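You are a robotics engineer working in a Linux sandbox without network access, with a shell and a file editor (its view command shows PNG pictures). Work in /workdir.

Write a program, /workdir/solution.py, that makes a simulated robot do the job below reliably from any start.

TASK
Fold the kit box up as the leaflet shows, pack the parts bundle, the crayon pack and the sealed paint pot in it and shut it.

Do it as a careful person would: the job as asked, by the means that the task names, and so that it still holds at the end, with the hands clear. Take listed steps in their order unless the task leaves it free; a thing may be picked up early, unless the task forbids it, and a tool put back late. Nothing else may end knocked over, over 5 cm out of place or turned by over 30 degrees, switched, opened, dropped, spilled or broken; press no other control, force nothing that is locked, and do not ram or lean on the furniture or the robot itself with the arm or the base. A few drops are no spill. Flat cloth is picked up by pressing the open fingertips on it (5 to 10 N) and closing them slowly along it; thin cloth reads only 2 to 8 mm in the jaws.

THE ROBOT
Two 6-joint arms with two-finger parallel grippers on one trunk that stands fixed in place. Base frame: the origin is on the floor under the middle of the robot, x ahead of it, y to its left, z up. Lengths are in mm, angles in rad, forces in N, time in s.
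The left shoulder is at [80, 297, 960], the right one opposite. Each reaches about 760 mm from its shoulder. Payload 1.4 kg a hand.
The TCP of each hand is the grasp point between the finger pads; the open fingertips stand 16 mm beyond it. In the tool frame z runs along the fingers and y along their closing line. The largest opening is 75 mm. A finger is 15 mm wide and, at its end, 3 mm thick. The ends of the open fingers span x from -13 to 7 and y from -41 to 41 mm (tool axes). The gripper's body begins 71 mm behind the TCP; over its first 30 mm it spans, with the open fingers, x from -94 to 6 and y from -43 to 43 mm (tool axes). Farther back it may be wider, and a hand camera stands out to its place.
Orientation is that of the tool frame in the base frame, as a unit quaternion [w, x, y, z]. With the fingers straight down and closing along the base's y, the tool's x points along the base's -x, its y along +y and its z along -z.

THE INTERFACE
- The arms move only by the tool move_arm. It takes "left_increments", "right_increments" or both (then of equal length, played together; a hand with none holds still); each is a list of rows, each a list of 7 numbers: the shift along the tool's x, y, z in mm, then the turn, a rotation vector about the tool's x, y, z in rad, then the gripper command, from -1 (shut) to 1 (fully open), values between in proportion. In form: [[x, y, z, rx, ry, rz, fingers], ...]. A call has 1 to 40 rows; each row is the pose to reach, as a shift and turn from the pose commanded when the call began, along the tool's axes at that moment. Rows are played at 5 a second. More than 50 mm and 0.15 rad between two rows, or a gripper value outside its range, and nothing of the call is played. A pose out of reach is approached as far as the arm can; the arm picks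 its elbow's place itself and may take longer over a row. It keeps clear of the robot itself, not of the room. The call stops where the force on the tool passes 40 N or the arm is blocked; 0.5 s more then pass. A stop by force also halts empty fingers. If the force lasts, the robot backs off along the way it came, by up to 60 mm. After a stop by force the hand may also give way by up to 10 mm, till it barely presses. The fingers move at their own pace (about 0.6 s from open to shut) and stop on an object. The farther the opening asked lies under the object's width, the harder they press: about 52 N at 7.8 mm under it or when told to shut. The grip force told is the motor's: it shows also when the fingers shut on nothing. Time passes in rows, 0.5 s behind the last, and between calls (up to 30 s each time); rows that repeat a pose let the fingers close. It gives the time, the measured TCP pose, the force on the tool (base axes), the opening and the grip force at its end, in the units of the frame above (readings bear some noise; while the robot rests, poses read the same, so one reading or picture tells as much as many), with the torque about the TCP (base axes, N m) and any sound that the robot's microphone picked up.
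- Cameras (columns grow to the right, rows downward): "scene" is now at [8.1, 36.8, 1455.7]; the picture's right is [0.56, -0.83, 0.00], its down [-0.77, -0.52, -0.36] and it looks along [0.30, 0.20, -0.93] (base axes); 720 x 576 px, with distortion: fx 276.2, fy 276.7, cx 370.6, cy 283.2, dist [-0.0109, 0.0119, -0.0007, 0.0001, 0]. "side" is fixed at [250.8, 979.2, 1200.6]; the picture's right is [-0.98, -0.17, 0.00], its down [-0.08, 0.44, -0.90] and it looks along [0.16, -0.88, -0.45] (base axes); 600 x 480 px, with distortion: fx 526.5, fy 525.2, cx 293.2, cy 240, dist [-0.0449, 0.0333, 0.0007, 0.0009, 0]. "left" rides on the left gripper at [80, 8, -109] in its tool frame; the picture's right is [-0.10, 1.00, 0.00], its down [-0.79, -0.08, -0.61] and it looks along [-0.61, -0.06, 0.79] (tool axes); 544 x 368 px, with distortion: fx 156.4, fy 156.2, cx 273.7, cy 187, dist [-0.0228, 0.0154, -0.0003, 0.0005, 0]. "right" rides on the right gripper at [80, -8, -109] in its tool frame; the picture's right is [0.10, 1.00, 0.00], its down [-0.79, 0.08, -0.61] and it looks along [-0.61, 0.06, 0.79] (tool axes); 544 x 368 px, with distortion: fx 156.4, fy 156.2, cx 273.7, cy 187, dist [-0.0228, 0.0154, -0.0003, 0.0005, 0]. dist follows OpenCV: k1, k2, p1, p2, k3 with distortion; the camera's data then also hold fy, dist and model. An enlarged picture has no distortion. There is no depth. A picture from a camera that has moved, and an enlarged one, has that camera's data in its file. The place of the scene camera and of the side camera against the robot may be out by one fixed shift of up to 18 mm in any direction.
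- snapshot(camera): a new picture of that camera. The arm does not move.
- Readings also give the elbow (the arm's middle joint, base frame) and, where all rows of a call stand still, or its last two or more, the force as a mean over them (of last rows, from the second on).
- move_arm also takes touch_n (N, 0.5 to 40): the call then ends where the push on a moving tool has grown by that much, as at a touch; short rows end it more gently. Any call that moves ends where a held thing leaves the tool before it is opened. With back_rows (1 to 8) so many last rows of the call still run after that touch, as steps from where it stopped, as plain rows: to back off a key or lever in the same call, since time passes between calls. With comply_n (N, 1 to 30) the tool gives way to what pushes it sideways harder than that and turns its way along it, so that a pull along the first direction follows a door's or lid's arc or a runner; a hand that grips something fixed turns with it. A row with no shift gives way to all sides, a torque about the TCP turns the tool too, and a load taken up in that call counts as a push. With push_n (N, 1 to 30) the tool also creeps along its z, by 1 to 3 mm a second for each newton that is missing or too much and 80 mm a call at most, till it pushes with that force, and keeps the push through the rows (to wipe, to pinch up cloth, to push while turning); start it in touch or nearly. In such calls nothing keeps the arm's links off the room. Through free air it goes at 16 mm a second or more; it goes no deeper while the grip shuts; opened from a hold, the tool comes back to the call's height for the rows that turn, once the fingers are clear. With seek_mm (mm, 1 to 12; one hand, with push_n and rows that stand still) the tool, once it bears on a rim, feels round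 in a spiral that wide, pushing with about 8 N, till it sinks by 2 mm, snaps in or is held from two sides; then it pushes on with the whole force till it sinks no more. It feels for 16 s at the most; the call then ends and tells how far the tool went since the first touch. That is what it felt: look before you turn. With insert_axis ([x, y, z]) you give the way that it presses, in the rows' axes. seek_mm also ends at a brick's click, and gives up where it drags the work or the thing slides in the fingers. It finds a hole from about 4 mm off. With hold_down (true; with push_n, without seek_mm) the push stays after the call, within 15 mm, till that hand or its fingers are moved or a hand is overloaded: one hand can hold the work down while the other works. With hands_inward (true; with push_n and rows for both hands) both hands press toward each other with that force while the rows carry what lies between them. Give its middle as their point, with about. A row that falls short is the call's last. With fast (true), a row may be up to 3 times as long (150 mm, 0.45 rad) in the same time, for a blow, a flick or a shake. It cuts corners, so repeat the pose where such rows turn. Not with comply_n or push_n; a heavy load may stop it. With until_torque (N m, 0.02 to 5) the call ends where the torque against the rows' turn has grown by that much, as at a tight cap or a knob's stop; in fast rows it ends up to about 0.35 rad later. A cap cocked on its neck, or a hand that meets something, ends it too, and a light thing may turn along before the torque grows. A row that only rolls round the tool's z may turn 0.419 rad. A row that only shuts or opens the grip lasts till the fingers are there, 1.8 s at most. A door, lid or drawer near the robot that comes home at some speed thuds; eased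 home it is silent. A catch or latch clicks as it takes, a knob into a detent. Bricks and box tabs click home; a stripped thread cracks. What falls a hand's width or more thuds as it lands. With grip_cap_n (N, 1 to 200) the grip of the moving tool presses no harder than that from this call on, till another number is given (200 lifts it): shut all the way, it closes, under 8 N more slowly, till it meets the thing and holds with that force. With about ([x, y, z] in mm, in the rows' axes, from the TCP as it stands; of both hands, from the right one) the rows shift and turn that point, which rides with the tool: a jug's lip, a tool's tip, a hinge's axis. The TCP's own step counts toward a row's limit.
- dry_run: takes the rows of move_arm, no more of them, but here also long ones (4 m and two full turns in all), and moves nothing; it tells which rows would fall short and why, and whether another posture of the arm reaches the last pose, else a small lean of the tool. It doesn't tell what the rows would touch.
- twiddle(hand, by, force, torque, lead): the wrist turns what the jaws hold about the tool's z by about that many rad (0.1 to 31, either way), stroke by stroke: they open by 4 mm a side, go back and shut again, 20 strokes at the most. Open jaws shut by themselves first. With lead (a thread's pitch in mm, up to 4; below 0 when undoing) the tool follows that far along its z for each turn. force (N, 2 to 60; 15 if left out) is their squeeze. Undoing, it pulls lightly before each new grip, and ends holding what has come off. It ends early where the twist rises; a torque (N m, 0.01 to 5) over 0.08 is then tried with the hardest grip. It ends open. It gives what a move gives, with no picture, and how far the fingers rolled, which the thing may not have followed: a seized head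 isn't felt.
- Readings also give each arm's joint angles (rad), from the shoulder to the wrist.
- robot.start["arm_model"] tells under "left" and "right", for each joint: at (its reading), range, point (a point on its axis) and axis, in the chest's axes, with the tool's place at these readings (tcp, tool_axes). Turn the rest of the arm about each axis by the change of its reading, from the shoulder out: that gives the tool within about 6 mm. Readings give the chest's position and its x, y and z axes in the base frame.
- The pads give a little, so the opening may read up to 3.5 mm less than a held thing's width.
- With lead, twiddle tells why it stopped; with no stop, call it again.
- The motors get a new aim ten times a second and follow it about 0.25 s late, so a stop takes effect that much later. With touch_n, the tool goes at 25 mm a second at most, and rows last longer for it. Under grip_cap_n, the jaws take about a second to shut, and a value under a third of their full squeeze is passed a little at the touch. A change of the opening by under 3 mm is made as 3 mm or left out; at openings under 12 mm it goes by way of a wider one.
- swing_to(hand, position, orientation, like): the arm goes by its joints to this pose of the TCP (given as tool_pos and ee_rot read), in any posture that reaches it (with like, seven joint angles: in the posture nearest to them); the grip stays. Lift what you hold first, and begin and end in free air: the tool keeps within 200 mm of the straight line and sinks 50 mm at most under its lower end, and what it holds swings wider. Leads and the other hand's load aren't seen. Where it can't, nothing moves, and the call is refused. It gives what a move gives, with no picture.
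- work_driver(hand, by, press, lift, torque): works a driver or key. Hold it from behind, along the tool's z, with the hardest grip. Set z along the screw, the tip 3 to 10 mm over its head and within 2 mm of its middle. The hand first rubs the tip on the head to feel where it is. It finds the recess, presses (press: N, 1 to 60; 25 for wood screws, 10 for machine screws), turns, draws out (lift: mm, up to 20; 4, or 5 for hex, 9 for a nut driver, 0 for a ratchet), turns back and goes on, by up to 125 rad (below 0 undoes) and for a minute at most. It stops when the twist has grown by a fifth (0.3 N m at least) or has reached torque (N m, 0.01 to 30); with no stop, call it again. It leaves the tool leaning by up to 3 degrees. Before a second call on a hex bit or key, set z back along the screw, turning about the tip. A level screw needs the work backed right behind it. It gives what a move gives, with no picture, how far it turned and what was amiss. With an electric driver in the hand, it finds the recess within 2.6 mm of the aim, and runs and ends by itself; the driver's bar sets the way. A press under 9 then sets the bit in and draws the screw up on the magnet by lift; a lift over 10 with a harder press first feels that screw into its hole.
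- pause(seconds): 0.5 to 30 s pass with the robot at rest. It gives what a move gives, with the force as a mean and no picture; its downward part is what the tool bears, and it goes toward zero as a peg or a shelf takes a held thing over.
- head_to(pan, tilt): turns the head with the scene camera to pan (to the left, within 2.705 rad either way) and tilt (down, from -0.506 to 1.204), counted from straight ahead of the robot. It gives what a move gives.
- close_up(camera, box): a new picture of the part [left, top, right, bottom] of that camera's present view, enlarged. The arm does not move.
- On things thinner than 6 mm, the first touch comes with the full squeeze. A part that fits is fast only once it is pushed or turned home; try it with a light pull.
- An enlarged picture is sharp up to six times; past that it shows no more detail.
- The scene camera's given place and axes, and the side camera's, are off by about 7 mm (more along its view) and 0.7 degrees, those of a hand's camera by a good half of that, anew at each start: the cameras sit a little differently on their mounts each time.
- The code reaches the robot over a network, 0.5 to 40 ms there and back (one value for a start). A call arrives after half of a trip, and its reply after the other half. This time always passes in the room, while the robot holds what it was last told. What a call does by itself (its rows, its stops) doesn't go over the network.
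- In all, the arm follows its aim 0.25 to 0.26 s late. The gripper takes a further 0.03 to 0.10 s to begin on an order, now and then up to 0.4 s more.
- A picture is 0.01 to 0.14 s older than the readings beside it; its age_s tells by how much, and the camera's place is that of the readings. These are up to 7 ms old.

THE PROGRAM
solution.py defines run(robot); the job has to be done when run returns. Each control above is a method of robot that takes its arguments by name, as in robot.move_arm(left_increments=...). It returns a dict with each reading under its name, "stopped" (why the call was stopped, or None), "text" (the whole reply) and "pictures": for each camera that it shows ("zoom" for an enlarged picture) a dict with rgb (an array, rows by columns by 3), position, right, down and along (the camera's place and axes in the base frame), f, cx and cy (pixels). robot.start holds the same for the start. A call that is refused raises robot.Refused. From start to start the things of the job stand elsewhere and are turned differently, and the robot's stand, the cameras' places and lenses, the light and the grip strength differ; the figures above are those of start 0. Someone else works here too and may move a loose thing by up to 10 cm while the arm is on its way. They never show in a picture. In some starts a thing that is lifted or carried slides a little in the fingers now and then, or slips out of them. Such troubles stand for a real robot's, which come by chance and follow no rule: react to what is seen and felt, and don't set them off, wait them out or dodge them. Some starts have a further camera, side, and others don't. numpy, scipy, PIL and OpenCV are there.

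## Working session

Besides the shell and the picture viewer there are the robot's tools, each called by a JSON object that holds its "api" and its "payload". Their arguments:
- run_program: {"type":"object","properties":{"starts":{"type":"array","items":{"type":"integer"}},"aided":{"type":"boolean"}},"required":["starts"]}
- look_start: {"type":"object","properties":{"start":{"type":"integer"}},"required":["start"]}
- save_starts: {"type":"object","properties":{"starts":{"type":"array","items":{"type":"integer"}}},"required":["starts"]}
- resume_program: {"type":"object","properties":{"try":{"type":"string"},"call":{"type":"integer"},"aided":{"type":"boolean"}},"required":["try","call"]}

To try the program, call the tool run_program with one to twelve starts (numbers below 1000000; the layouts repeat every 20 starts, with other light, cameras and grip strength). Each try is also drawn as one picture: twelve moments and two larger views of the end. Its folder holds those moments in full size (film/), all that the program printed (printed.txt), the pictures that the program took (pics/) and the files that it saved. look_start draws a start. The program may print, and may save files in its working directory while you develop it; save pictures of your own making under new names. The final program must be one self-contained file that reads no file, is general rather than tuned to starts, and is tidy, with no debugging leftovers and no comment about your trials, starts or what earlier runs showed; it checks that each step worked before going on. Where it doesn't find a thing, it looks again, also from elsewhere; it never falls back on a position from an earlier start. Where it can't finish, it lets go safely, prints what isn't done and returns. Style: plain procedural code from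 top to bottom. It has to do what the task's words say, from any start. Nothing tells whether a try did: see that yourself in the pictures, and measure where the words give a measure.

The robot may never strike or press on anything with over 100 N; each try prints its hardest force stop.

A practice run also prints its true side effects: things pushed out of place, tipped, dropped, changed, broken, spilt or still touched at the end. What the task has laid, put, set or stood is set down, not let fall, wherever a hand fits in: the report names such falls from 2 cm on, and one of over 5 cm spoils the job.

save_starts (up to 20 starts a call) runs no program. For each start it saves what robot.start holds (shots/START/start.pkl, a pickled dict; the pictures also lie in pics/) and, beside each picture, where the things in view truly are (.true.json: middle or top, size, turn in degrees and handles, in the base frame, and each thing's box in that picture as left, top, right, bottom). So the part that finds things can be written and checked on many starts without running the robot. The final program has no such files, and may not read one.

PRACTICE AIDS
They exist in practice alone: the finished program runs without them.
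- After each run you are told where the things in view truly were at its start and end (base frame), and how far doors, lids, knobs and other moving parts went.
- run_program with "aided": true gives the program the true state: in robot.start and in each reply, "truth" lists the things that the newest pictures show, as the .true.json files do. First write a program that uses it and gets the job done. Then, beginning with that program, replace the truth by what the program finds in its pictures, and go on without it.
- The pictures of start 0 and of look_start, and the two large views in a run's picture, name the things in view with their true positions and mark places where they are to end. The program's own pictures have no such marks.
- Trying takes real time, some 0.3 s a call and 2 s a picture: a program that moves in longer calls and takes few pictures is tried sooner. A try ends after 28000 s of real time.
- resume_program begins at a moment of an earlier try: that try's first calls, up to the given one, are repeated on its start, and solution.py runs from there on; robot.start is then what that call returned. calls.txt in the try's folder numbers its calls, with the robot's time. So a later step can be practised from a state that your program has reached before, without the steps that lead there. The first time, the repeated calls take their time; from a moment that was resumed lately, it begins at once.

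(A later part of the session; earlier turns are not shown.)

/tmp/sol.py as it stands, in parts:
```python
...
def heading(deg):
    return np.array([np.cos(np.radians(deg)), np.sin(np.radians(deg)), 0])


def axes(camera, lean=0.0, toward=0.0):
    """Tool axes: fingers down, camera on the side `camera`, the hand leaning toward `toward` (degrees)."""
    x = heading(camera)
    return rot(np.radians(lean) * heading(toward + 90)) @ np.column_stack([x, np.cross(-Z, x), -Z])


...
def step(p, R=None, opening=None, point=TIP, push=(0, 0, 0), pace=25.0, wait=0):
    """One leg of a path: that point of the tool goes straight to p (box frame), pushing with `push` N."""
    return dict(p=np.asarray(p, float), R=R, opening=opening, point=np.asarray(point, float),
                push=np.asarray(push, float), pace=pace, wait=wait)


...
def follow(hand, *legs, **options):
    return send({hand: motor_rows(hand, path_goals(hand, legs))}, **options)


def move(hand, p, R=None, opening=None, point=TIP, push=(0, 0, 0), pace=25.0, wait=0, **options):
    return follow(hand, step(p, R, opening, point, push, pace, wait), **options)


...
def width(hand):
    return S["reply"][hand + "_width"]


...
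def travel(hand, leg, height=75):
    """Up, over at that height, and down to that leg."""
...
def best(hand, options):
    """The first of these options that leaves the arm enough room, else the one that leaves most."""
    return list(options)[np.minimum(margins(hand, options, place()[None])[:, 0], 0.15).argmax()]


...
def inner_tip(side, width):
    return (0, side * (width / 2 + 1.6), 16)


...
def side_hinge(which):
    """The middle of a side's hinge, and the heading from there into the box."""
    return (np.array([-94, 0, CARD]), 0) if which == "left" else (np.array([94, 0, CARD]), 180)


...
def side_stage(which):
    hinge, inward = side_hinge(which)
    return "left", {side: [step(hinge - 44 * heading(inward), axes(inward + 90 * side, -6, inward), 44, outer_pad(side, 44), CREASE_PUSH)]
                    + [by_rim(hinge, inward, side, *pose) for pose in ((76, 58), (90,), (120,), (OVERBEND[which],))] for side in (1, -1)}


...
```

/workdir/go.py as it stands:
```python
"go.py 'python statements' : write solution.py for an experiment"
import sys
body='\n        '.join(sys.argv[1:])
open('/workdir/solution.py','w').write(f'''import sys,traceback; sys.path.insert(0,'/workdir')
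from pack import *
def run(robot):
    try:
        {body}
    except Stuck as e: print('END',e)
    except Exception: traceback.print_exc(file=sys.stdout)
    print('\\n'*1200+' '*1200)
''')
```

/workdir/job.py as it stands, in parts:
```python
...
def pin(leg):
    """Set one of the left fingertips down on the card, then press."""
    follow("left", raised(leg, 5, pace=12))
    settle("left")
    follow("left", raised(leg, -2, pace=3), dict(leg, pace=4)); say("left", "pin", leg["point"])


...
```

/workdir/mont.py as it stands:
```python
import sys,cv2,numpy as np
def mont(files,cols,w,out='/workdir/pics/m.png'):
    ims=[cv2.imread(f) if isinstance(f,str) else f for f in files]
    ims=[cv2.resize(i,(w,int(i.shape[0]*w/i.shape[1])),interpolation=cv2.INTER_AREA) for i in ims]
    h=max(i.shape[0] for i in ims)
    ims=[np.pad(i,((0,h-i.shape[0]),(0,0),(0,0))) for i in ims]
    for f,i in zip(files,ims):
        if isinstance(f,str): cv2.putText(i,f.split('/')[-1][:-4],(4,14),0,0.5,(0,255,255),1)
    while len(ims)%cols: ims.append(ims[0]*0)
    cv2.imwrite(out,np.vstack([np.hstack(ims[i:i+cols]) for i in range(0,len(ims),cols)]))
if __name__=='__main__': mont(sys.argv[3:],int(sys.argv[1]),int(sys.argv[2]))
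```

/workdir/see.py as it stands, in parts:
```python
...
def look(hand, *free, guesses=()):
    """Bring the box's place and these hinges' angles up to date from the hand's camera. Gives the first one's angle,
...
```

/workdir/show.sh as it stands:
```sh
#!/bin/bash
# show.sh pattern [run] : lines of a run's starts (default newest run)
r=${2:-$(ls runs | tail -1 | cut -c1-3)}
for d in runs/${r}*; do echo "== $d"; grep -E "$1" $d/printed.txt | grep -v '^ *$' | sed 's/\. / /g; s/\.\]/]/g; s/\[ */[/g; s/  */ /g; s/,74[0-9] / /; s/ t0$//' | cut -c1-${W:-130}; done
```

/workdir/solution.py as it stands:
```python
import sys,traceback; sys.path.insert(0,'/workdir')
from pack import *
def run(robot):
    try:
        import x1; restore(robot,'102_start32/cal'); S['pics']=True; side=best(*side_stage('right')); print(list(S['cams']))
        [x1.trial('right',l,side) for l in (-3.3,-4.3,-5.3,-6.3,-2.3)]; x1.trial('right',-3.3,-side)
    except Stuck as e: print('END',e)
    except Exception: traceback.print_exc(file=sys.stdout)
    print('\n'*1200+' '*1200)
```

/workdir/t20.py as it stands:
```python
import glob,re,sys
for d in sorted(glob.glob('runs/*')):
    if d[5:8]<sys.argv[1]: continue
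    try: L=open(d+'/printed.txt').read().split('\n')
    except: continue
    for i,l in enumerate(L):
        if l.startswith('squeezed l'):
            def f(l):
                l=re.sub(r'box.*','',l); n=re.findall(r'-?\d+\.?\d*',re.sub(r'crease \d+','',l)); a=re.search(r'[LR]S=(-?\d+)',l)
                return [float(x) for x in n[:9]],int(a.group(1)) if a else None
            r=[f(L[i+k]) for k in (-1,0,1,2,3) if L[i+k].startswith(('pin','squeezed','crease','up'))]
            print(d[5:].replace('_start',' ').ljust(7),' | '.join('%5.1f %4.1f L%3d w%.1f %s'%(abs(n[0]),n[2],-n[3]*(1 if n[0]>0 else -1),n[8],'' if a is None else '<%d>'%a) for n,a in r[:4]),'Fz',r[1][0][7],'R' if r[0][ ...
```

```bash
cd /workdir; cat > x1.py <<'E'
from pack import *
def trial(which,lean0=-2.5,side=None,leans=(6,14,22,30,38),cap=19,push=25,lat=0,v=0,pace=12):
    hinge,inward=side_hinge(which); hinge=hinge+v*Y
    side=side or best(*side_stage(which))
    R = lambda lean: axes(inward + 90 * side, lean, inward)
    tip = lambda w=None: inner_tip(side, width("left") if w is None else w)
    spot, span, down = hinge + 5 * heading(inward), SIDE + 1.8, np.array((0,0,-push))
    travel("left", step(hinge + 55 * Z, axes(inward + 90 * side), 46, inner_tip(side, 46)))
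    look("left")
    print('--',which,lean0,side,cap,push,lat)
    pin(step(spot, R(lean0), span + 7, tip(span + 7), down))
    follow("left", *[step(spot, None, span + k, tip(span + max(k, 0)), down, wait=2 * (k == -9)) for k in (3.7, 0.4, -3, -9)], grip_cap_n=cap); say("left", "squeezed g%.0f"%S['reply']['left_grip_force'], tip())
    for lean in leans:
        move("left", spot, R(lean), span - 9, tip(), down+lat*heading(inward), pace=pace); say("left", f"crease {lean} g%.0f"%S['reply']['left_grip_force'], tip())
    follow("left", step(spot, None, None, tip(), pace=10), step(spot + 16 * Z, None, None, tip(), pace=8)); say("left", "up", tip())
E
python3 go.py "restore(robot,'102_start32/cal'); import x1" "x1.trial('right',-3.3,lat=7); x1.trial('left',-3.3,lat=7)"; W=150 ./show.sh 'crease|squeezed|pin' 102_start32 | head -30
```

```text
== runs/102_start32
pin l [88.8 2.7 1.2] lean [3 -1] F [-3 -1 22] w46.1 box 363,231 13
squeezed l [89.7 0.9 1.9] lean [3 -1] F [2 0 23] w38.9 box 364,231 13
crease 24 l [84.6 2.5 0 ] lean [-23 -0] F [3 -0 20] w31.0 
crease 36 l [84.5 3 -0.3] lean [-35 -0] F [0 1 20] w31.0 
pin l [90.9 2.1 1.8] lean [3 -0] F [1 -1 22] w46.1 
squeezed l [90.8 -0.1 1.6] lean [3 -0] F [-0 0 22] w36.7 
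crease 24 l [85.8 1.8 0.1] lean [-23 -1] F [4 0 17] w28.8 
crease 36 l [85 1.8 -0.5] lean [-35 -0] F [-2 1 22] w28.8 
pin l [88.2 1.2 1.3] lean [3 -1] F [0 0 23] w45.7 
squeezed l [89.1 0.4 2.1] lean [3 -0] F [2 -0 21] w38.5 
crease 24 l [84.3 2.9 0.3] lean [-22 -1] F [5 1 16] w31.0 
crease 36 l [83.1 3.3 -0.6] lean [-35 -0] F [-1 1 21] w31.0 
pin l [90.2 1.7 1.5] lean [3 -1] F [-1 0 22] w46.1 
squeezed l [89.8 0.7 1.2] lean [3 -1] F [3 0 22] w37.4 
crease 24 l [85.9 2.9 0.2] lean [-23 -1] F [5 1 16] w29.5 box 368,230 14
crease 36 l [85.4 2.8 -0.3] lean [-35 -0] F [-1 2 19] w29.5 
pin l [89.1 1.6 1.9] lean [3 -0] F [-3 0 22] w46.1 
squeezed l [89.8 -0 1.7] lean [2 -0] F [3 -1 21] w38.9 box 369,230 14
crease 24 l [84.9 1.6 -0.2] lean [-22 -0] F [3 -1 18] w29.5 
crease 36 l [85.1 2 0.1] lean [-35 -0] F [1 1 18] w29.5 
```

{"api": "resume_program", "payload": {"try": "102_start32", "call": 36, "aided": true}}

```text
start 32: the program ran to its end; ended at 93 s after 13 calls; force stops 0; side effects: none; picture: runs/105_start32/film.png
truly, at the start (base frame, mm): kit box middle [363.0, 231.0, 741.0], turned 13.0 degrees; parts bundle middle [544.0, -62.0, 755.0], turned 130.0 degrees; kit box inside top [363.0, 233.0, 743.0], turned 13.0 degrees; crayon pack middle [605.0, -11.0, 755.0], turned 130.0 degrees; sealed paint pot middle [666.0, 41.0, 759.0], turned 130.0 degrees; kit box left side middle [253.0, 207.0, 741.0], turned to 0.0 degrees (shut 90.0, open 0.0); kit box back wall middle [342.0, 329.0, 741.0], turned to -0.0 degrees (shut 90.0, open 0.0); kit box left back ear middle [232.0, 304.0, 741.0], turned to 0.0 degrees (shut 90.0, open 0.0); kit box front wall middle [385.0, 133.0, 741.0], turned to -0.0 degrees (shut 90.0, open 0.0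); kit box inner wall middle [394.0, 91.0, 741.0], turned to 0.0 degrees (shut 90.0, open 0.0); kit box left front ear middle [276.0, 108.0, 741.0], turned to 0.0 degrees (shut 90.0, open 0.0); kit box wall top middle [390.0, 112.0, 741.0], turned to 0.0 degrees (shut 90.0, open 0.0); kit box right side middle [473.0, 255.0, 741.0], turned to 0.0 degrees (shut 90.0, open 0.0); kit box lid middle [321.0, 422.0, 741.0], turned to 0.0 degrees (shut 90.0, open 0.0); kit box left lid wing middle [219.0, 402.0, 741.0], turned to 0.0 degrees (shut 90.0, open 0.0); kit box right back ear middle [451.0, 352.0, 741.0], turned to 0.0 degrees (shut 90.0, open 0.0)
truly, at the end (base frame, mm): kit box middle [360.0, 230.0, 741.0], turned 13.0 degrees; parts bundle middle [544.0, -62.0, 755.0], turned 130.0 degrees; kit box inside top [360.0, 232.0, 743.0], turned 13.0 degrees; crayon pack middle [605.0, -11.0, 755.0], turned 130.0 degrees; sealed paint pot middle [666.0, 41.0, 759.0], turned 130.0 degrees; kit box right side middle [470.0, 255.0, 742.0], turned to 0.7 degrees (shut 90.0, open 0.0); kit box right front ear middle [492.0, 156.0, 742.0], turned to 0.0 degrees (shut 90.0, open 0.0); kit box right back ear middle [448.0, 352.0, 742.0], turned to 0.1 degrees (shut 90.0, open 0.0); kit box front wall middle [382.0, 132.0, 742.0], turned to 0.2 degrees (shut 90.0, open 0.0); kit box back wall middle [338.0, 328.0, 742.0], turned to 0.1 degrees (shut 90.0, open 0.0); kit box wall top middle [387.0, 111.0, 742.0], turned to -0.0 degrees (shut 90.0, open 0.0); kit box inner wall middle [392.0, 90.0, 742.0], turned to -0.0 degrees (shut 90.0, open 0.0); kit box right lid wing middle [418.0, 446.0, 742.0], turned to 0.0 degrees (shut 90.0, open 0.0); kit box left side middle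 [250.0, 206.0, 742.0], turned to 0.0 degrees (shut 90.0, open 0.0); kit box lid middle [318.0, 421.0, 742.0], turned to -0.1 degrees (shut 90.0, open 0.0); kit box left front ear middle [273.0, 107.0, 742.0], turned to 0.2 degrees (shut 90.0, open 0.0)
truly, parts that move: kit box left side turns from 90 (shut) to 0 (open) degrees: 0 at the start, 0 to 0 on the way, 0 at the end; kit box back wall turns from 90 (shut) to 0 (open) degrees: -0 at the start, -0 to 0.1 on the way, 0.1 at the end; kit box left back ear turns from 90 (shut) to 0 (open) degrees: 0 at the start, 0 to 0 on the way, 0 at the end; kit box front wall turns from 90 (shut) to 0 (open) degrees: -0 at the start, -0 to 0.2 on the way, 0.2 at the end; kit box inner wall turns from 90 (shut) to 0 (open) degrees: 0 at the start, 0 to 0 on the way, -0 at the end; kit box left front ear turns from 90 (shut) to 0 (open) degrees: 0 at the start, 0 to 0.2 on the way, 0.2 at the end; kit box wall top turns from 90 (shut) to 0 (open) degrees: 0 at the start, 0 to 0 on the way, -0 at the end; kit box right side turns from 90 (shut) to 0 (open) degrees: 0 at the start, 0 to 0.7 on the way, 0.7 at the end
hand): the arm was blocked (hand on something outside); the commanded pose is now the measured one
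```

```bash
cd /workdir; W=150 ./show.sh '.' | head -40
```

```text
== runs/105_start32
 look40 l [99] [1 0] 0.1 err [2 -1] 
-- right -3.3 1 19 25 7
pin l [88.8 2.1 1.9] lean [3 -0] F [-1 -1 22] w46.1 box 363,231 13
squeezed g16 l [89.6 0.2 2.2] lean [3 -0] F [1 0 21] w39.2 box 364,231 13
crease 6 g0 l [79.7 1.7 -0.1] lean [-4 -0] F [6 0 17] w29.9 box 360,230 13
crease 14 g0 l [80.2 1.5 0.3] lean [-12 0] F [7 1 14] w29.5 
crease 22 g0 l [80.2 1.9 0.1] lean [-20 -0] F [6 1 13] w29.5 
 ! stopped in row 3 (left hand): the arm was blocked (hand on something outsid []
END stopped in row 3 (left hand): the arm was blocked (hand on something outside); the commanded pose is now the measured one
```

```bash
cd /workdir; python3 t20.py 102 2>/dev/null | tail -30; python3 go.py "restore(robot,'102_start32/cal'); import x1" "x1.trial('right',-2.3,leans=(4,10,16,22,28,34)); x1.trial('left',-2.3,leans=(4,10,16,22,28,34))"
```

```text
102 24   89.7  1.7 L -3 w46.2  |  88.6  2.4 L -3 w39.5  |  94.1  2.2 L 23 w29.0 <4> |  93.2 -0.4 L 36 w28.3  Fz 21.0 R 6
102 24   89.3  1.6 L -3 w46.2  |  88.9  2.1 L -3 w38.8  |  91.1  1.6 L 23 w33.6 <30> |  91.2  0.5 L 36 w32.9 <43> Fz 21.0 R 43
102 24   90.7  2.9 L -2 w45.8  |  90.5  2.7 L -2 w38.8  |  95.3  3.7 L 24 w32.5 <29> |  94.3  3.9 L 37 w32.5 <41> Fz 21.0 L 16
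102 27   88.3 -0.9 L -3 w46.1  |  88.8 -0.6 L -3 w39.6  |  88.2  0.1 L 23 w31.0 <4> |  86.5 -1.3 L 34 w30.6  Fz 20.0 R None
102 27   89.3 -0.8 L -3 w46.1  |  89.6  0.0 L -3 w37.8 <6> |  89.0 -1.0 L 23 w33.8 <29> |  88.2 -0.5 L 34 w33.5 <41> Fz 20.0 R 17
102 27   89.4  1.7 L -3 w46.1  |  90.4  1.3 L -3 w40.0  |  91.7  0.1 L 23 w30.2 <6> |  90.6 -0.6 L 36 w29.9  Fz 22.0 L None
102 27   91.9  1.2 L -3 w46.1  |  90.7  1.2 L -3 w38.2  |  92.4  0.4 L 24 w33.8 <28> |  91.5 -0.9 L 36 w33.5 <40> Fz 20.0 L 15
102 32   88.8  1.2 L -3 w46.1  |  89.7  1.9 L -3 w38.9  |  84.6  0.0 L 23 w31.0  |  84.5 -0.3 L 35 w31.0  Fz 23.0 R None
102 32   90.9  1.8 L -3 w46.1  |  90.8  1.6 L -3 w36.7  |  85.8  0.1 L 23 w28.8  |  85.0 -0.5 L 35 w28.8  Fz 22.0 R None
102 32   88.2  1.3 L -3 w45.7  |  89.1  2.1 L -3 w38.5  |  84.3  0.3 L 22 w31.0  |  83.1 -0.6 L 35 w31.0  Fz 21.0 R None
102 32   90.2  1.5 L -3 w46.1  |  89.8  1.2 L -3 w37.4  |  85.9  0.2 L 23 w29.5  |  85.4 -0.3 L 35 w29.5  Fz 22.0 R None
102 32   89.1  1.9 L -3 w46.1  |  89.8  1.7 L -2 w38.9  |  84.9 -0.2 L 22 w29.5  |  85.1  0.1 L 35 w29.5  Fz 21.0 R None
```

{"api": "resume_program", "payload": {"try": "102_start32", "call": 36, "aided": true}}

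```text
start 32: the program ran to its end; ended at 137 s after 36 calls; force stops 0; side effects: none; picture: runs/106_start32/film.png
truly, at the start (base frame, mm): kit box middle [363.0, 231.0, 741.0], turned 13.0 degrees; parts bundle middle [544.0, -62.0, 755.0], turned 130.0 degrees; kit box inside top [363.0, 233.0, 743.0], turned 13.0 degrees; crayon pack middle [605.0, -11.0, 755.0], turned 130.0 degrees; sealed paint pot middle [666.0, 41.0, 759.0], turned 130.0 degrees; kit box left side middle [253.0, 207.0, 741.0], turned to 0.0 degrees (shut 90.0, open 0.0); kit box back wall middle [342.0, 329.0, 741.0], turned to -0.0 degrees (shut 90.0, open 0.0); kit box left back ear middle [232.0, 304.0, 741.0], turned to 0.0 degrees (shut 90.0, open 0.0); kit box front wall middle [385.0, 133.0, 741.0], turned to -0.0 degrees (shut 90.0, open 0.0); kit box inner wall middle [394.0, 91.0, 741.0], turned to 0.0 degrees (shut 90.0, open 0.0); kit box left front ear middle [276.0, 108.0, 741.0], turned to 0.0 degrees (shut 90.0, open 0.0); kit box wall top middle [390.0, 112.0, 741.0], turned to 0.0 degrees (shut 90.0, open 0.0); kit box right side middle [473.0, 255.0, 741.0], turned to 0.0 degrees (shut 90.0, open 0.0); kit box lid middle [321.0, 422.0, 741.0], turned to 0.0 degrees (shut 90.0, open 0.0); kit box left lid wing middle [219.0, 402.0, 741.0], turned to 0.0 degrees (shut 90.0, open 0.0); kit box right back ear middle [451.0, 352.0, 741.0], turned to 0.0 degrees (shut 90.0, open 0.0)
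truly, at the end (base frame, mm): kit box middle [364.0, 229.0, 741.0], turned 13.0 degrees; parts bundle middle [544.0, -62.0, 755.0], turned 130.0 degrees; kit box inside top [364.0, 231.0, 743.0], turned 13.0 degrees; crayon pack middle [605.0, -11.0, 755.0], turned 130.0 degrees; sealed paint pot middle [666.0, 41.0, 759.0], turned 130.0 degrees; kit box left side middle [254.0, 205.0, 742.0], turned to 2.9 degrees (shut 90.0, open 0.0); kit box left front ear middle [277.0, 106.0, 743.0], turned to 0.2 degrees (shut 90.0, open 0.0); kit box left back ear middle [233.0, 302.0, 742.0], turned to 0.1 degrees (shut 90.0, open 0.0); kit box front wall middle [386.0, 132.0, 742.0], turned to 0.0 degrees (shut 90.0, open 0.0); kit box back wall middle [342.0, 327.0, 742.0], turned to 0.1 degrees (shut 90.0, open 0.0); kit box wall top middle [391.0, 110.0, 742.0], turned to -0.0 degrees (shut 90.0, open 0.0); kit box inner wall middle [396.0, 89.0, 742.0], turned to -0.0 degrees (shut 90.0, open 0.0); kit box right side middle [474.0, 254.0, 742.0], turned to 0.1 degrees (shut 90.0, open 0.0); kit box left lid wing middle [220.0, 400.0, 742.0], turned to 0.1 degrees (shut 90.0, open 0.0); kit box lid middle [321.0, 420.0, 742.0], turned to -0.2 degrees (shut 90.0, open 0.0); kit box right front ear middle [496.0, 156.0, 742.0], turned to 0.0 degrees (shut 90.0, open 0.0)
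truly, parts that move: kit box left side turns from 90 (shut) to 0 (open) degrees: 0 at the start, 0 to 13.8 on the way, 2.9 at the end; kit box back wall turns from 90 (shut) to 0 (open) degrees: -0 at the start, -0 to 0.2 on the way, 0.1 at the end; kit box left back ear turns from 90 (shut) to 0 (open) degrees: 0 at the start, 0 to 0.1 on the way, 0.1 at the end; kit box front wall turns from 90 (shut) to 0 (open) degrees: -0 at the start, -0 to -0 on the way, 0 at the end; kit box inner wall turns from 90 (shut) to 0 (open) degrees: 0 at the start, 0 to 0 on the way, -0 at the end; kit box left front ear turns from 90 (shut) to 0 (open) degrees: 0 at the start, 0 to 0.2 on the way, 0.2 at the end; kit box wall top turns from 90 (shut) to 0 (open) degrees: 0 at the start, 0 to 0 on the way, -0 at the end; kit box right side turns from 90 (shut) to 0 (open) degrees: 0 at the start, 0 to 13.8 on the way, 0.1 at the end
an [34.  0.] F [-4.  0. 25.] w29.5 
up l [-84.5  -2.9  19.5] lean [33.  1.] F [ 1. -1. -2.] w31.0
```

```bash
cd /workdir; W=150 ./show.sh '.' | head -40
```

```text
== runs/106_start32
 look40 l [99] [1 0] 0.1 err [2 -1] 
-- right -2.3 1 19 25 0
pin l [83.3 3.8 1.4] lean [3 -1] F [-5 -0 22] w46.1 box 363,231 13
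squeezed g16 l [84.9 2.1 2.3] lean [3 -1] F [2 0 22] w43.6 box 364,231 13
crease 4 g16 l [82.2 2.3 1.1] lean [-3 -0] F [3 1 22] w43.6 RS=8
crease 10 g16 l [79.9 3.3 0.5] lean [-8 -0] F [3 0 21] w43.2 RS=14
crease 16 g0 l [79 4.5 -0.6] lean [-13 -1] F [-2 -0 23] w29.5 RS=0
crease 22 g0 l [78.1 4.2 -0.4] lean [-20 -0] F [3 1 20] w29.2 
crease 28 g0 l [78.4 3.7 0 ] lean [-26 -0] F [1 2 19] w29.2 
crease 34 g0 l [78.7 3.3 -0.1] lean [-32 -0] F [-1 2 21] w29.2 
up l [89.9 -2.7 18.6] lean [-34 0] F [-1 2 -2] w29.9 box 365,230 13
 look59 l [87] [-0 -1] 0.0 err [1 -1] 
-- left -2.3 1 19 25 0
pin l [-91.9 2 2.1] lean [-2 0] F [-2 1 18] w46.1 
squeezed g15 l [-92 1.8 1.9] lean [-1 -1] F [-2 -0 25] w38.2 
crease 4 g16 l [-91.8 1.2 1.8] lean [5 -0] F [-3 -0 23] w38.2 LS=7
crease 10 g15 l [-91.1 0.5 1.9] lean [11 -0] F [-4 -1 24] w37.8 LS=14
crease 16 g0 l [-91.8 0.1 2.1] lean [16 -0] F [-2 -1 23] w30.2 LS=3 box 364,229 13
crease 22 g0 l [-91.4 -0.4 2.1] lean [22 -0] F [-3 1 25] w29.9 
crease 28 g0 l [-90.6 -0.8 2.2] lean [29 0] F [-2 0 24] w29.9 
crease 34 g0 l [-90.3 -1.2 2.2] lean [34 0] F [-4 0 25] w29.5 
up l [-84.5 -2.9 19.5] lean [33 1] F [1 -1 -2] w31.0 
```

```bash
cd /workdir; cat >> x1.py <<'E'
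def trial2(which,lean0=-3.3,side=None,plan=((8,19),(14,26),(22,26),(30,26),(38,26)),cap=19,push=25,inside=5,pace=12,shut=9):
    hinge,inward=side_hinge(which)
    side=side or best(*side_stage(which))
    R = lambda lean: axes(inward + 90 * side, lean, inward)
    tip = lambda w=None: inner_tip(side, width("left") if w is None else w)
    spot, span, down = hinge + inside * heading(inward), SIDE + inside - 3.2, np.array((0,0,-push))
    travel("left", step(hinge + 55 * Z, axes(inward + 90 * side), 46, inner_tip(side, 46)))
    look("left")
    print('--',which,lean0,side,cap,push,inside)
    pin(step(spot, R(lean0), span + 7, tip(span + 7), down))
    follow("left", *[step(spot, None, span + k, tip(span + max(k, 0)), down, wait=2 * (k == -9)) for k in (3.7, 0.4, -3, -9)], grip_cap_n=cap); say("left", "squeezed g%.0f"%S['reply']['left_grip_force'], tip())
    for lean,cap in plan:
        move("left", spot, R(lean), SIDE+1.8-shut, tip(), down, pace=pace, grip_cap_n=cap); say("left", f"crease {lean} g%.0f"%S['reply']['left_grip_force'], tip())
    follow("left", step(spot, None, None, tip(), pace=10), step(spot + 16 * Z, None, None, tip(), pace=8)); say("left", "up", tip())
E
python3 go.py "restore(robot,'102_start32/cal'); import x1" "for w in ('right','left'): x1.trial2(w,plan=((6,19),(9,28),(16,28),(24,28),(36,28)),push=27,inside=7,shut=11)"
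```

```text
(no output)
```

{"api": "resume_program", "payload": {"try": "102_start32", "call": 36, "aided": true}}

```text
start 32: the program ran to its end; ended at 97 s after 16 calls; force stops 0; side effects: none; picture: runs/107_start32/film.png
truly, at the start (base frame, mm): kit box middle [363.0, 231.0, 741.0], turned 13.0 degrees; parts bundle middle [544.0, -62.0, 755.0], turned 130.0 degrees; kit box inside top [363.0, 233.0, 743.0], turned 13.0 degrees; crayon pack middle [605.0, -11.0, 755.0], turned 130.0 degrees; sealed paint pot middle [666.0, 41.0, 759.0], turned 130.0 degrees; kit box left side middle [253.0, 207.0, 741.0], turned to 0.0 degrees (shut 90.0, open 0.0); kit box back wall middle [342.0, 329.0, 741.0], turned to -0.0 degrees (shut 90.0, open 0.0); kit box left back ear middle [232.0, 304.0, 741.0], turned to 0.0 degrees (shut 90.0, open 0.0); kit box front wall middle [385.0, 133.0, 741.0], turned to -0.0 degrees (shut 90.0, open 0.0); kit box inner wall middle [394.0, 91.0, 741.0], turned to 0.0 degrees (shut 90.0, open 0.0); kit box left front ear middle [276.0, 108.0, 741.0], turned to 0.0 degrees (shut 90.0, open 0.0); kit box wall top middle [390.0, 112.0, 741.0], turned to 0.0 degrees (shut 90.0, open 0.0); kit box right side middle [473.0, 255.0, 741.0], turned to 0.0 degrees (shut 90.0, open 0.0); kit box lid middle [321.0, 422.0, 741.0], turned to 0.0 degrees (shut 90.0, open 0.0); kit box left lid wing middle [219.0, 402.0, 741.0], turned to 0.0 degrees (shut 90.0, open 0.0); kit box right back ear middle [451.0, 352.0, 741.0], turned to 0.0 degrees (shut 90.0, open 0.0)
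truly, at the end (base frame, mm): kit box middle [363.0, 231.0, 741.0], turned 13.0 degrees; parts bundle middle [544.0, -62.0, 755.0], turned 130.0 degrees; kit box inside top [363.0, 233.0, 743.0], turned 13.0 degrees; crayon pack middle [605.0, -11.0, 755.0], turned 130.0 degrees; sealed paint pot middle [666.0, 41.0, 759.0], turned 130.0 degrees; kit box right side middle [473.0, 256.0, 742.0], turned to 0.1 degrees (shut 90.0, open 0.0); kit box right back ear middle [451.0, 353.0, 742.0], turned to 0.3 degrees (shut 90.0, open 0.0); kit box right front ear middle [495.0, 157.0, 742.0], turned to 0.1 degrees (shut 90.0, open 0.0); kit box front wall middle [385.0, 134.0, 742.0], turned to 0.2 degrees (shut 90.0, open 0.0); kit box back wall middle [341.0, 329.0, 742.0], turned to 0.1 degrees (shut 90.0, open 0.0); kit box wall top middle [390.0, 112.0, 742.0], turned to -0.0 degrees (shut 90.0, open 0.0); kit box inner wall middle [394.0, 91.0, 742.0], turned to -0.0 degrees (shut 90.0, open 0.0); kit box right lid wing middle [420.0, 447.0, 742.0], turned to 0.0 degrees (shut 90.0, open 0.0); kit box left side middle [253.0, 207.0, 741.0], turned to -0.0 degrees (shut 90.0, open 0.0); kit box lid middle [320.0, 422.0, 742.0], turned to -0.1 degrees (shut 90.0, open 0.0); kit box left back ear middle [232.0, 304.0, 742.0], turned to 0.0 degrees (shut 90.0, open 0.0)
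truly, parts that move: kit box left side turns from 90 (shut) to 0 (open) degrees: 0 at the start, 0 to 0 on the way, -0 at the end; kit box back wall turns from 90 (shut) to 0 (open) degrees: -0 at the start, -0 to 0.2 on the way, 0.1 at the end; kit box left back ear turns from 90 (shut) to 0 (open) degrees: 0 at the start, 0 to 0 on the way, 0 at the end; kit box front wall turns from 90 (shut) to 0 (open) degrees: -0 at the start, -0 to 0.2 on the way, 0.2 at the end; kit box inner wall turns from 90 (shut) to 0 (open) degrees: 0 at the start, 0 to 0 on the way, -0 at the end; kit box left front ear turns from 90 (shut) to 0 (open) degrees: 0 at the start, 0 to 0 on the way, -0 at the end; kit box wall top turns from 90 (shut) to 0 (open) degrees: 0 at the start, 0 to 0 on the way, -0 at the end; kit box right side turns from 90 (shut) to 0 (open) degrees: 0 at the start, 0 to 10.5 on the way, 0.1 at the end
hand): the arm was blocked (hand on something outside); the commanded pose is now the measured one
```

```bash
cd /workdir; W=150 ./show.sh '.' | head -40
```

```text
== runs/107_start32
 look40 l [100] [0 1] 0.2 err [2 0] 
-- right -3.3 1 19 27 7
pin l [89.8 2.2 1.4] lean [2 -1] F [-3 -1 24] w49.0 box 363,231 13
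squeezed g16 l [88.2 -0.2 1.5] lean [3 -0] F [-1 0 24] w40.3 
crease 6 g16 l [83.7 1 0.1] lean [-5 0] F [3 1 22] w40.0 RS=10
crease 9 g0 l [89.1 2.8 0.2] lean [-9 -1] F [2 -0 22] w28.1 RS=0 box 362,232 13
crease 16 g0 l [87.8 2.8 -0.1] lean [-16 -0] F [5 -0 20] w27.7 
crease 24 g0 l [87.8 2.7 0.3] lean [-24 -0] F [5 -1 14] w27.7 
 ! stopped in row 4 (left hand): the arm was blocked (hand on something outsid []
END stopped in row 4 (left hand): the arm was blocked (hand on something outside); the commanded pose is now the measured one
```

```bash
cd /workdir; python3 go.py "restore(robot,'102_start32/cal'); import x1" "for w in ('right','left'): x1.trial2(w,plan=((6,14),(12,14),(18,14),(24,14),(36,14)),cap=14,push=23,inside=6)"
```

```text
(no output)
```

{"api": "resume_program", "payload": {"try": "102_start32", "call": 36, "aided": true}}

```text
start 32: the program ran to its end; ended at 126 s after 30 calls; force stops 0; side effects: none; picture: runs/108_start32/film.png
truly, at the start (base frame, mm): kit box middle [363.0, 231.0, 741.0], turned 13.0 degrees; parts bundle middle [544.0, -62.0, 755.0], turned 130.0 degrees; kit box inside top [363.0, 233.0, 743.0], turned 13.0 degrees; crayon pack middle [605.0, -11.0, 755.0], turned 130.0 degrees; sealed paint pot middle [666.0, 41.0, 759.0], turned 130.0 degrees; kit box left side middle [253.0, 207.0, 741.0], turned to 0.0 degrees (shut 90.0, open 0.0); kit box back wall middle [342.0, 329.0, 741.0], turned to -0.0 degrees (shut 90.0, open 0.0); kit box left back ear middle [232.0, 304.0, 741.0], turned to 0.0 degrees (shut 90.0, open 0.0); kit box front wall middle [385.0, 133.0, 741.0], turned to -0.0 degrees (shut 90.0, open 0.0); kit box inner wall middle [394.0, 91.0, 741.0], turned to 0.0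 degrees (shut 90.0, open 0.0); kit box left front ear middle [276.0, 108.0, 741.0], turned to 0.0 degrees (shut 90.0, open 0.0); kit box wall top middle [390.0, 112.0, 741.0], turned to 0.0 degrees (shut 90.0, open 0.0); kit box right side middle [473.0, 255.0, 741.0], turned to 0.0 degrees (shut 90.0, open 0.0); kit box lid middle [321.0, 422.0, 741.0], turned to 0.0 degrees (shut 90.0, open 0.0); kit box left lid wing middle [219.0, 402.0, 741.0], turned to 0.0 degrees (shut 90.0, open 0.0); kit box right back ear middle [451.0, 352.0, 741.0], turned to 0.0 degrees (shut 90.0, open 0.0)
truly, at the end (base frame, mm): kit box middle [362.0, 230.0, 741.0], turned 13.0 degrees; parts bundle middle [544.0, -62.0, 755.0], turned 130.0 degrees; kit box inside top [362.0, 232.0, 743.0], turned 13.0 degrees; crayon pack middle [605.0, -11.0, 755.0], turned 130.0 degrees; sealed paint pot middle [666.0, 41.0, 759.0], turned 130.0 degrees; kit box left side middle [252.0, 206.0, 742.0], turned to 0.1 degrees (shut 90.0, open 0.0); kit box left front ear middle [275.0, 107.0, 742.0], turned to 0.0 degrees (shut 90.0, open 0.0); kit box left back ear middle [231.0, 303.0, 742.0], turned to 0.3 degrees (shut 90.0, open 0.0); kit box front wall middle [384.0, 132.0, 742.0], turned to 0.0 degrees (shut 90.0, open 0.0); kit box back wall middle [340.0, 328.0, 742.0], turned to 0.1 degrees (shut 90.0, open 0.0); kit box wall top middle [389.0, 111.0, 742.0], turned to -0.0 degrees (shut 90.0, open 0.0); kit box inner wall middle [394.0, 90.0, 742.0], turned to -0.0 degrees (shut 90.0, open 0.0); kit box right side middle [472.0, 255.0, 742.0], turned to 0.1 degrees (shut 90.0, open 0.0); kit box left lid wing middle [218.0, 401.0, 742.0], turned to 0.0 degrees (shut 90.0, open 0.0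); kit box lid middle [319.0, 421.0, 742.0], turned to -0.1 degrees (shut 90.0, open 0.0); kit box right front ear middle [494.0, 156.0, 742.0], turned to 0.0 degrees (shut 90.0, open 0.0)
truly, parts that move: kit box left side turns from 90 (shut) to 0 (open) degrees: 0 at the start, 0 to 10.4 on the way, 0.1 at the end; kit box back wall turns from 90 (shut) to 0 (open) degrees: -0 at the start, -0 to 0.2 on the way, 0.1 at the end; kit box left back ear turns from 90 (shut) to 0 (open) degrees: 0 at the start, 0 to 0.3 on the way, 0.3 at the end; kit box front wall turns from 90 (shut) to 0 (open) degrees: -0 at the start, -0 to -0 on the way, 0 at the end; kit box inner wall turns from 90 (shut) to 0 (open) degrees: 0 at the start, 0 to 0 on the way, -0 at the end; kit box left front ear turns from 90 (shut) to 0 (open) degrees: 0 at the start, 0 to 0 on the way, 0 at the end; kit box wall top turns from 90 (shut) to 0 (open) degrees: 0 at the start, 0 to 0 on the way, -0 at the end; kit box right side turns from 90 (shut) to 0 (open) degrees: 0 at the start, 0 to 10.1 on the way, 0.1 at the end
an [36.  1.] F [-5.  1. 24.] w29.5 
up l [-85.8  -4.   19.5] lean [36.  1.] F [-1. -0. -3.] w31.0
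```

```bash
cd /workdir; W=150 ./show.sh '.' | head -40
```

```text
== runs/108_start32
 look40 l [99] [1 0] 0.1 err [2 -1] 
-- right -3.3 1 14 23 6
pin l [90.2 1.2 1.7] lean [3 -0] F [1 -2 21] w46.1 box 363,231 13
squeezed g14 l [90.7 0.1 2 ] lean [3 -0] F [1 -0 19] w37.4 
crease 6 g12 l [86.9 -0.3 0.8] lean [-6 0] F [4 0 19] w37.1 RS=10
crease 12 g0 l [84.9 0.9 -0.2] lean [-11 -0] F [2 1 19] w31.0 RS=0 box 364,231 13
crease 18 g0 l [84.5 1.1 0.1] lean [-17 -0] F [4 0 18] w31.0 
crease 24 g0 l [84.4 1.9 -0.2] lean [-23 -1] F [4 0 18] w30.6 
crease 36 g0 l [84.1 1.7 -0.4] lean [-35 -0] F [-0 1 20] w30.6 
up l [87.7 -0.4 18 ] lean [-36 0] F [1 2 -5] w31.3 
 look56 l [86] [-1 -1] -0.2 err [0 -2] 
-- left -3.3 1 14 23 6
pin l [-89.2 -1.8 2.4] lean [-3 0] F [2 1 17] w46.1 
squeezed g12 l [-91 -1.1 2.1] lean [-2 0] F [-3 -0 23] w40.0 box 362,230 13
crease 6 g11 l [-90.8 -1.3 2.1] lean [6 0] F [-3 0 22] w39.6 LS=10
crease 12 g0 l [-91.6 -2.1 2 ] lean [12 0] F [-1 -0 25] w30.6 LS=0
crease 18 g0 l [-90.4 -2.3 2.3] lean [18 0] F [-3 0 23] w30.2 
crease 24 g0 l [-89.9 -2.6 2.4] lean [25 1] F [-5 1 25] w29.9 
crease 36 g0 l [-89.2 -2.5 2 ] lean [36 1] F [-5 1 24] w29.5 
up l [-85.8 -4 19.5] lean [36 1] F [-1 -0 -3] w31.0 
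```

```bash
cd /workdir; sed -i 's/for lean,cap in plan:/for lean,cap,push in plan:/; s/SIDE+1.8-shut, tip(), down, pace=pace, grip_cap_n=cap)/SIDE+1.8-shut, tip(), (0,0,-push), pace=pace, grip_cap_n=cap)/' x1.py; python3 go.py "restore(robot,'102_start32/cal'); import x1" "for w in ('right','left'): x1.trial2(w,plan=((4,19,29),(8,23,29),(14,23,29),(20,23,27),(26,23,25),(34,23,22)),cap=19,push=27,inside=5,shut=10)"
```

```text
(no output)
```

{"api": "resume_program", "payload": {"try": "102_start32", "call": 36, "aided": true}}

```text
start 32: the program ran to its end; ended at 94 s after 14 calls; force stops 0; side effects: none; picture: runs/109_start32/film.png
truly, at the start (base frame, mm): kit box middle [363.0, 231.0, 741.0], turned 13.0 degrees; parts bundle middle [544.0, -62.0, 755.0], turned 130.0 degrees; kit box inside top [363.0, 233.0, 743.0], turned 13.0 degrees; crayon pack middle [605.0, -11.0, 755.0], turned 130.0 degrees; sealed paint pot middle [666.0, 41.0, 759.0], turned 130.0 degrees; kit box left side middle [253.0, 207.0, 741.0], turned to 0.0 degrees (shut 90.0, open 0.0); kit box back wall middle [342.0, 329.0, 741.0], turned to -0.0 degrees (shut 90.0, open 0.0); kit box left back ear middle [232.0, 304.0, 741.0], turned to 0.0 degrees (shut 90.0, open 0.0); kit box front wall middle [385.0, 133.0, 741.0], turned to -0.0 degrees (shut 90.0, open 0.0); kit box inner wall middle [394.0, 91.0, 741.0], turned to 0.0 degrees (shut 90.0, open 0.0); kit box left front ear middle [276.0, 108.0, 741.0], turned to 0.0 degrees (shut 90.0, open 0.0); kit box wall top middle [390.0, 112.0, 741.0], turned to 0.0 degrees (shut 90.0, open 0.0); kit box right side middle [473.0, 255.0, 741.0], turned to 0.0 degrees (shut 90.0, open 0.0); kit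 box lid middle [321.0, 422.0, 741.0], turned to 0.0 degrees (shut 90.0, open 0.0); kit box left lid wing middle [219.0, 402.0, 741.0], turned to 0.0 degrees (shut 90.0, open 0.0); kit box right back ear middle [451.0, 352.0, 741.0], turned to 0.0 degrees (shut 90.0, open 0.0)
truly, at the end (base frame, mm): kit box middle [364.0, 231.0, 741.0], turned 13.0 degrees; parts bundle middle [544.0, -62.0, 755.0], turned 130.0 degrees; kit box inside top [363.0, 232.0, 743.0], turned 13.0 degrees; crayon pack middle [605.0, -11.0, 755.0], turned 130.0 degrees; sealed paint pot middle [666.0, 41.0, 759.0], turned 130.0 degrees; kit box right side middle [474.0, 255.0, 742.0], turned to 2.2 degrees (shut 90.0, open 0.0); kit box right front ear middle [496.0, 157.0, 742.0], turned to 0.0 degrees (shut 90.0, open 0.0); kit box right back ear middle [452.0, 352.0, 742.0], turned to 0.1 degrees (shut 90.0, open 0.0); kit box front wall middle [386.0, 133.0, 742.0], turned to 0.0 degrees (shut 90.0, open 0.0); kit box back wall middle [342.0, 328.0, 742.0], turned to 0.1 degrees (shut 90.0, open 0.0); kit box wall top middle [391.0, 111.0, 742.0], turned to -0.0 degrees (shut 90.0, open 0.0); kit box inner wall middle [395.0, 91.0, 742.0], turned to -0.0 degrees (shut 90.0, open 0.0); kit box right lid wing middle [421.0, 446.0, 742.0], turned to 0.0 degrees (shut 90.0, open 0.0); kit box left side middle [254.0, 206.0, 741.0], turned to -0.0 degrees (shut 90.0, open 0.0); kit box lid middle [321.0, 421.0, 742.0], turned to -0.1 degrees (shut 90.0, open 0.0); kit box left front ear middle [276.0, 107.0, 741.0], turned to -0.0 degrees (shut 90.0, open 0.0)
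truly, parts that move: kit box left side turns from 90 (shut) to 0 (open) degrees: 0 at the start, 0 to 0 on the way, -0 at the end; kit box back wall turns from 90 (shut) to 0 (open) degrees: -0 at the start, -0 to 0.2 on the way, 0.1 at the end; kit box left back ear turns from 90 (shut) to 0 (open) degrees: 0 at the start, 0 to 0 on the way, 0 at the end; kit box front wall turns from 90 (shut) to 0 (open) degrees: -0 at the start, -0 to -0 on the way, 0 at the end; kit box inner wall turns from 90 (shut) to 0 (open) degrees: 0 at the start, 0 to 0 on the way, -0 at the end; kit box left front ear turns from 90 (shut) to 0 (open) degrees: 0 at the start, 0 to 0 on the way, -0 at the end; kit box wall top turns from 90 (shut) to 0 (open) degrees: 0 at the start, 0 to 0 on the way, -0 at the end; kit box right side turns from 90 (shut) to 0 (open) degrees: 0 at the start, 0 to 16.8 on the way, 2.2 at the end
hand): the arm was blocked (hand on something outside); the commanded pose is now the measured one
```

```bash
cd /workdir; W=150 ./show.sh '.' | head -40
```

```text
== runs/109_start32
 look40 l [99] [1 0] 0.1 err [2 -1] 
-- right -3.3 1 19 27 5
pin l [90.2 1.7 1.5] lean [3 -1] F [-1 -2 24] w46.1 box 363,231 13
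squeezed g16 l [88.7 0.2 0.9] lean [3 -0] F [3 -0 23] w37.8 box 364,231 13
crease 4 g16 l [86.2 1.4 0.2] lean [-4 -0] F [4 0 24] w37.4 RS=8
crease 8 g20 l [87.9 1.7 -0.4] lean [-8 -0] F [4 1 24] w33.8 RS=12 box 363,231 13
crease 14 g20 l [86.6 1.7 -0.7] lean [-13 -0] F [5 1 22] w33.8 RS=17
crease 20 g0 l [88.1 1.8 -0.1] lean [-20 -0] F [3 0 18] w28.4 RS=1 box 364,231 13
 ! stopped in row 2 (left hand): the arm was blocked (hand on something outsid []
END stopped in row 2 (left hand): the arm was blocked (hand on something outside); the commanded pose is now the measured one
```

```bash
cd /workdir; sed -i 's/say("left", f"crease {lean} g%.0f"%S\[.reply.\]\[.left_grip_force.\], tip())$/&; pic(hinge-22*heading(inward)+8*Z,28)/' x1.py; grep -c 'pic(' x1.py; python3 go.py "restore(robot,'102_start32/cal'); import x1; S['pics']=True; print(S['cams'].keys())" "for w in ('right',): x1.trial2(w,plan=((-3.3,19,25),(2,19,25),(7,19,25),(10,19,25),(13,19,25),(16,19,25)),cap=19,push=25,inside=7,shut=8)"
```

```text
2
```

{"api": "resume_program", "payload": {"try": "102_start32", "call": 36, "aided": true}}

```text
start 32: the program ran to its end; ended at 103 s after 23 calls; force stops 0; side effects: none; picture: runs/110_start32/film.png
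truly, at the start (base frame, mm): kit box middle [363.0, 231.0, 741.0], turned 13.0 degrees; parts bundle middle [544.0, -62.0, 755.0], turned 130.0 degrees; kit box inside top [363.0, 233.0, 743.0], turned 13.0 degrees; crayon pack middle [605.0, -11.0, 755.0], turned 130.0 degrees; sealed paint pot middle [666.0, 41.0, 759.0], turned 130.0 degrees; kit box left side middle [253.0, 207.0, 741.0], turned to 0.0 degrees (shut 90.0, open 0.0); kit box back wall middle [342.0, 329.0, 741.0], turned to -0.0 degrees (shut 90.0, open 0.0); kit box left back ear middle [232.0, 304.0, 741.0], turned to 0.0 degrees (shut 90.0, open 0.0); kit box front wall middle [385.0, 133.0, 741.0], turned to -0.0 degrees (shut 90.0, open 0.0); kit box inner wall middle [394.0, 91.0, 741.0], turned to 0.0 degrees (shut 90.0, open 0.0); kit box left front ear middle [276.0, 108.0, 741.0], turned to 0.0 degrees (shut 90.0, open 0.0); kit box wall top middle [390.0, 112.0, 741.0], turned to 0.0 degrees (shut 90.0, open 0.0); kit box right side middle [473.0, 255.0, 741.0], turned to 0.0 degrees (shut 90.0, open 0.0); kit box lid middle [321.0, 422.0, 741.0], turned to 0.0 degrees (shut 90.0, open 0.0); kit box left lid wing middle [219.0, 402.0, 741.0], turned to 0.0 degrees (shut 90.0, open 0.0); kit box right back ear middle [451.0, 352.0, 741.0], turned to 0.0 degrees (shut 90.0, open 0.0)
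truly, at the end (base frame, mm): kit box middle [365.0, 231.0, 741.0], turned 13.0 degrees; parts bundle middle [544.0, -62.0, 755.0], turned 130.0 degrees; kit box inside top [364.0, 232.0, 743.0], turned 13.0 degrees; crayon pack middle [605.0, -11.0, 755.0], turned 130.0 degrees; sealed paint pot middle [666.0, 41.0, 759.0], turned 130.0 degrees; kit box right side middle [475.0, 256.0, 742.0], turned to 0.1 degrees (shut 90.0, open 0.0); kit box right front ear middle [497.0, 157.0, 742.0], turned to 0.0 degrees (shut 90.0, open 0.0); kit box right back ear middle [452.0, 353.0, 742.0], turned to 0.1 degrees (shut 90.0, open 0.0); kit box front wall middle [387.0, 133.0, 742.0], turned to 0.0 degrees (shut 90.0, open 0.0); kit box back wall middle [343.0, 328.0, 742.0], turned to 0.1 degrees (shut 90.0, open 0.0); kit box wall top middle [392.0, 112.0, 742.0], turned to -0.0 degrees (shut 90.0, open 0.0); kit box inner wall middle [397.0, 91.0, 742.0], turned to -0.0 degrees (shut 90.0, open 0.0); kit box right lid wing middle [422.0, 447.0, 742.0], turned to 0.0 degrees (shut 90.0, open 0.0); kit box left side middle [255.0, 206.0, 741.0], turned to -0.0 degrees (shut 90.0, open 0.0); kit box lid middle [321.0, 421.0, 742.0], turned to -0.1 degrees (shut 90.0, open 0.0); kit box left front ear middle [278.0, 107.0, 742.0], turned to -0.0 degrees (shut 90.0, open 0.0)
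truly, parts that move: kit box left side turns from 90 (shut) to 0 (open) degrees: 0 at the start, 0 to 0 on the way, -0 at the end; kit box back wall turns from 90 (shut) to 0 (open) degrees: -0 at the start, -0 to 0.2 on the way, 0.1 at the end; kit box left back ear turns from 90 (shut) to 0 (open) degrees: 0 at the start, 0 to 0 on the way, 0 at the end; kit box front wall turns from 90 (shut) to 0 (open) degrees: -0 at the start, -0 to -0 on the way, 0 at the end; kit box inner wall turns from 90 (shut) to 0 (open) degrees: 0 at the start, 0 to 0 on the way, -0 at the end; kit box left front ear turns from 90 (shut) to 0 (open) degrees: 0 at the start, 0 to 0 on the way, -0 at the end; kit box wall top turns from 90 (shut) to 0 (open) degrees: 0 at the start, 0 to 0 on the way, -0 at the end; kit box right side turns from 90 (shut) to 0 (open) degrees: 0 at the start, 0 to 14.9 on the way, 0.1 at the end
0. 20.] w29.9 
up l [86.4 -2.1 18. ] lean [-16.   0.] F [ 1.  0. -2.] w30.2  box 365,231,741 13 t0
```

```bash
cd /workdir; W=150 ./show.sh '.' | head -40; ls runs/110*/pics | grep png
```

```text
== runs/110_start32
dict_keys(['scene', 'right', 'left', 'side'])
 look40 l [100] [1 1] 0.1 err [3 -1] 
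-- right -3.3 1 19 25 7
pin l [87.5 2.8 1.8] lean [3 -1] F [2 -1 23] w49.0 box 363,231 13
squeezed g16 l [86.9 0.9 1.5] lean [3 -0] F [0 0 22] w41.0 box 364,231 13
crease -3.3 g16 l [87.1 0.9 1.5] lean [3 -0] F [0 -0 21] w40.7 
crease 2 g16 l [84.8 1.5 1.1] lean [-2 -0] F [3 0 21] w40.7 RS=6
crease 7 g16 l [83.9 1.9 0.6] lean [-7 -0] F [3 -0 21] w40.3 RS=12
crease 10 g16 l [82.4 1.9 0.2] lean [-9 -0] F [3 -0 20] w40.0 RS=15
crease 13 g0 l [83.6 3.4 0.1] lean [-12 -0] F [2 -0 21] w33.5 RS=0
crease 16 g0 l [82.8 2.2 0.3] lean [-15 -0] F [3 0 20] w29.9 
up l [86.4 -2.1 18 ] lean [-16 0] F [1 0 -2] w30.2 box 365,231 13
047_scene.png
052_left.png
063_zoom.png
065_zoom.png
067_zoom.png
069_zoom.png
072_zoom.png
074_zoom.png
```

```bash
cd /workdir; python3 mont.py 2 450 runs/110*/pics/06[359]_zoom.png runs/110*/pics/072_zoom.png
```

```text
(no output)
```

View /workdir/pics/m.png

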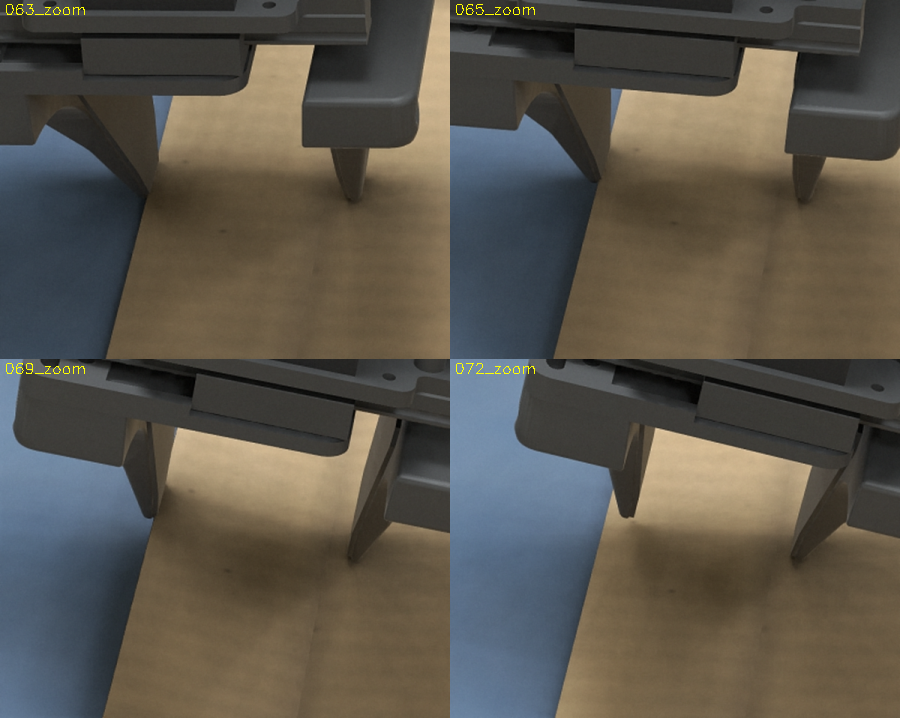

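```bash
cd /workdir; cat >> x1.py <<'E'
def trial3(which,plan,lean0=-3.3,side=None,cap=19,push=24,inside=7,pace=12,shut=8):
    hinge,inward=side_hinge(which)
    side=side or best(*side_stage(which))
    R = lambda lean,tilt=0: axes(inward + 90 * side, lean, inward)@rot(-np.radians(tilt)*Y)
    tip = lambda w=None: inner_tip(side, width("left") if w is None else w)
    spot, span, down = hinge + inside * heading(inward), SIDE + inside - 3.2, np.array((0,0,-push))
    travel("left", step(hinge + 55 * Z, axes(inward + 90 * side), 46, inner_tip(side, 46)))
    look("left")
    print('--',which,lean0,side,cap,push,inside)
    pin(step(spot, R(lean0), span + 7, tip(span + 7), down))
    follow("left", *[step(spot, None, span + k, tip(span + max(k, 0)), down, wait=2 * (k == -9)) for k in (3.7, 0.4, -3, -9)], grip_cap_n=cap); say("left", "squeezed g%.0f"%S['reply']['left_grip_force'], tip())
    for lean,tilt in plan:
        x=6*np.sign(tilt)
        move("left", spot+x*R(0)[:,0], R(lean,tilt), SIDE+1.8-shut, np.add(tip(),[x,0,0]), down, pace=pace); say("left", f"crease {lean} {tilt} g%.0f"%S['reply']['left_grip_force'], tip())
    follow("left", step(spot, None, None, tip(), pace=10), step(spot + 16 * Z, None, None, tip(), pace=8)); say("left", "up", tip())
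E
python3 go.py "restore(robot,'102_start32/cal'); import x1" "for w in ('right','left'): x1.trial3(w,((2,0),(2,18),(10,18),(16,18),(22,18),(30,18)))"
```

```text
(no output)
```

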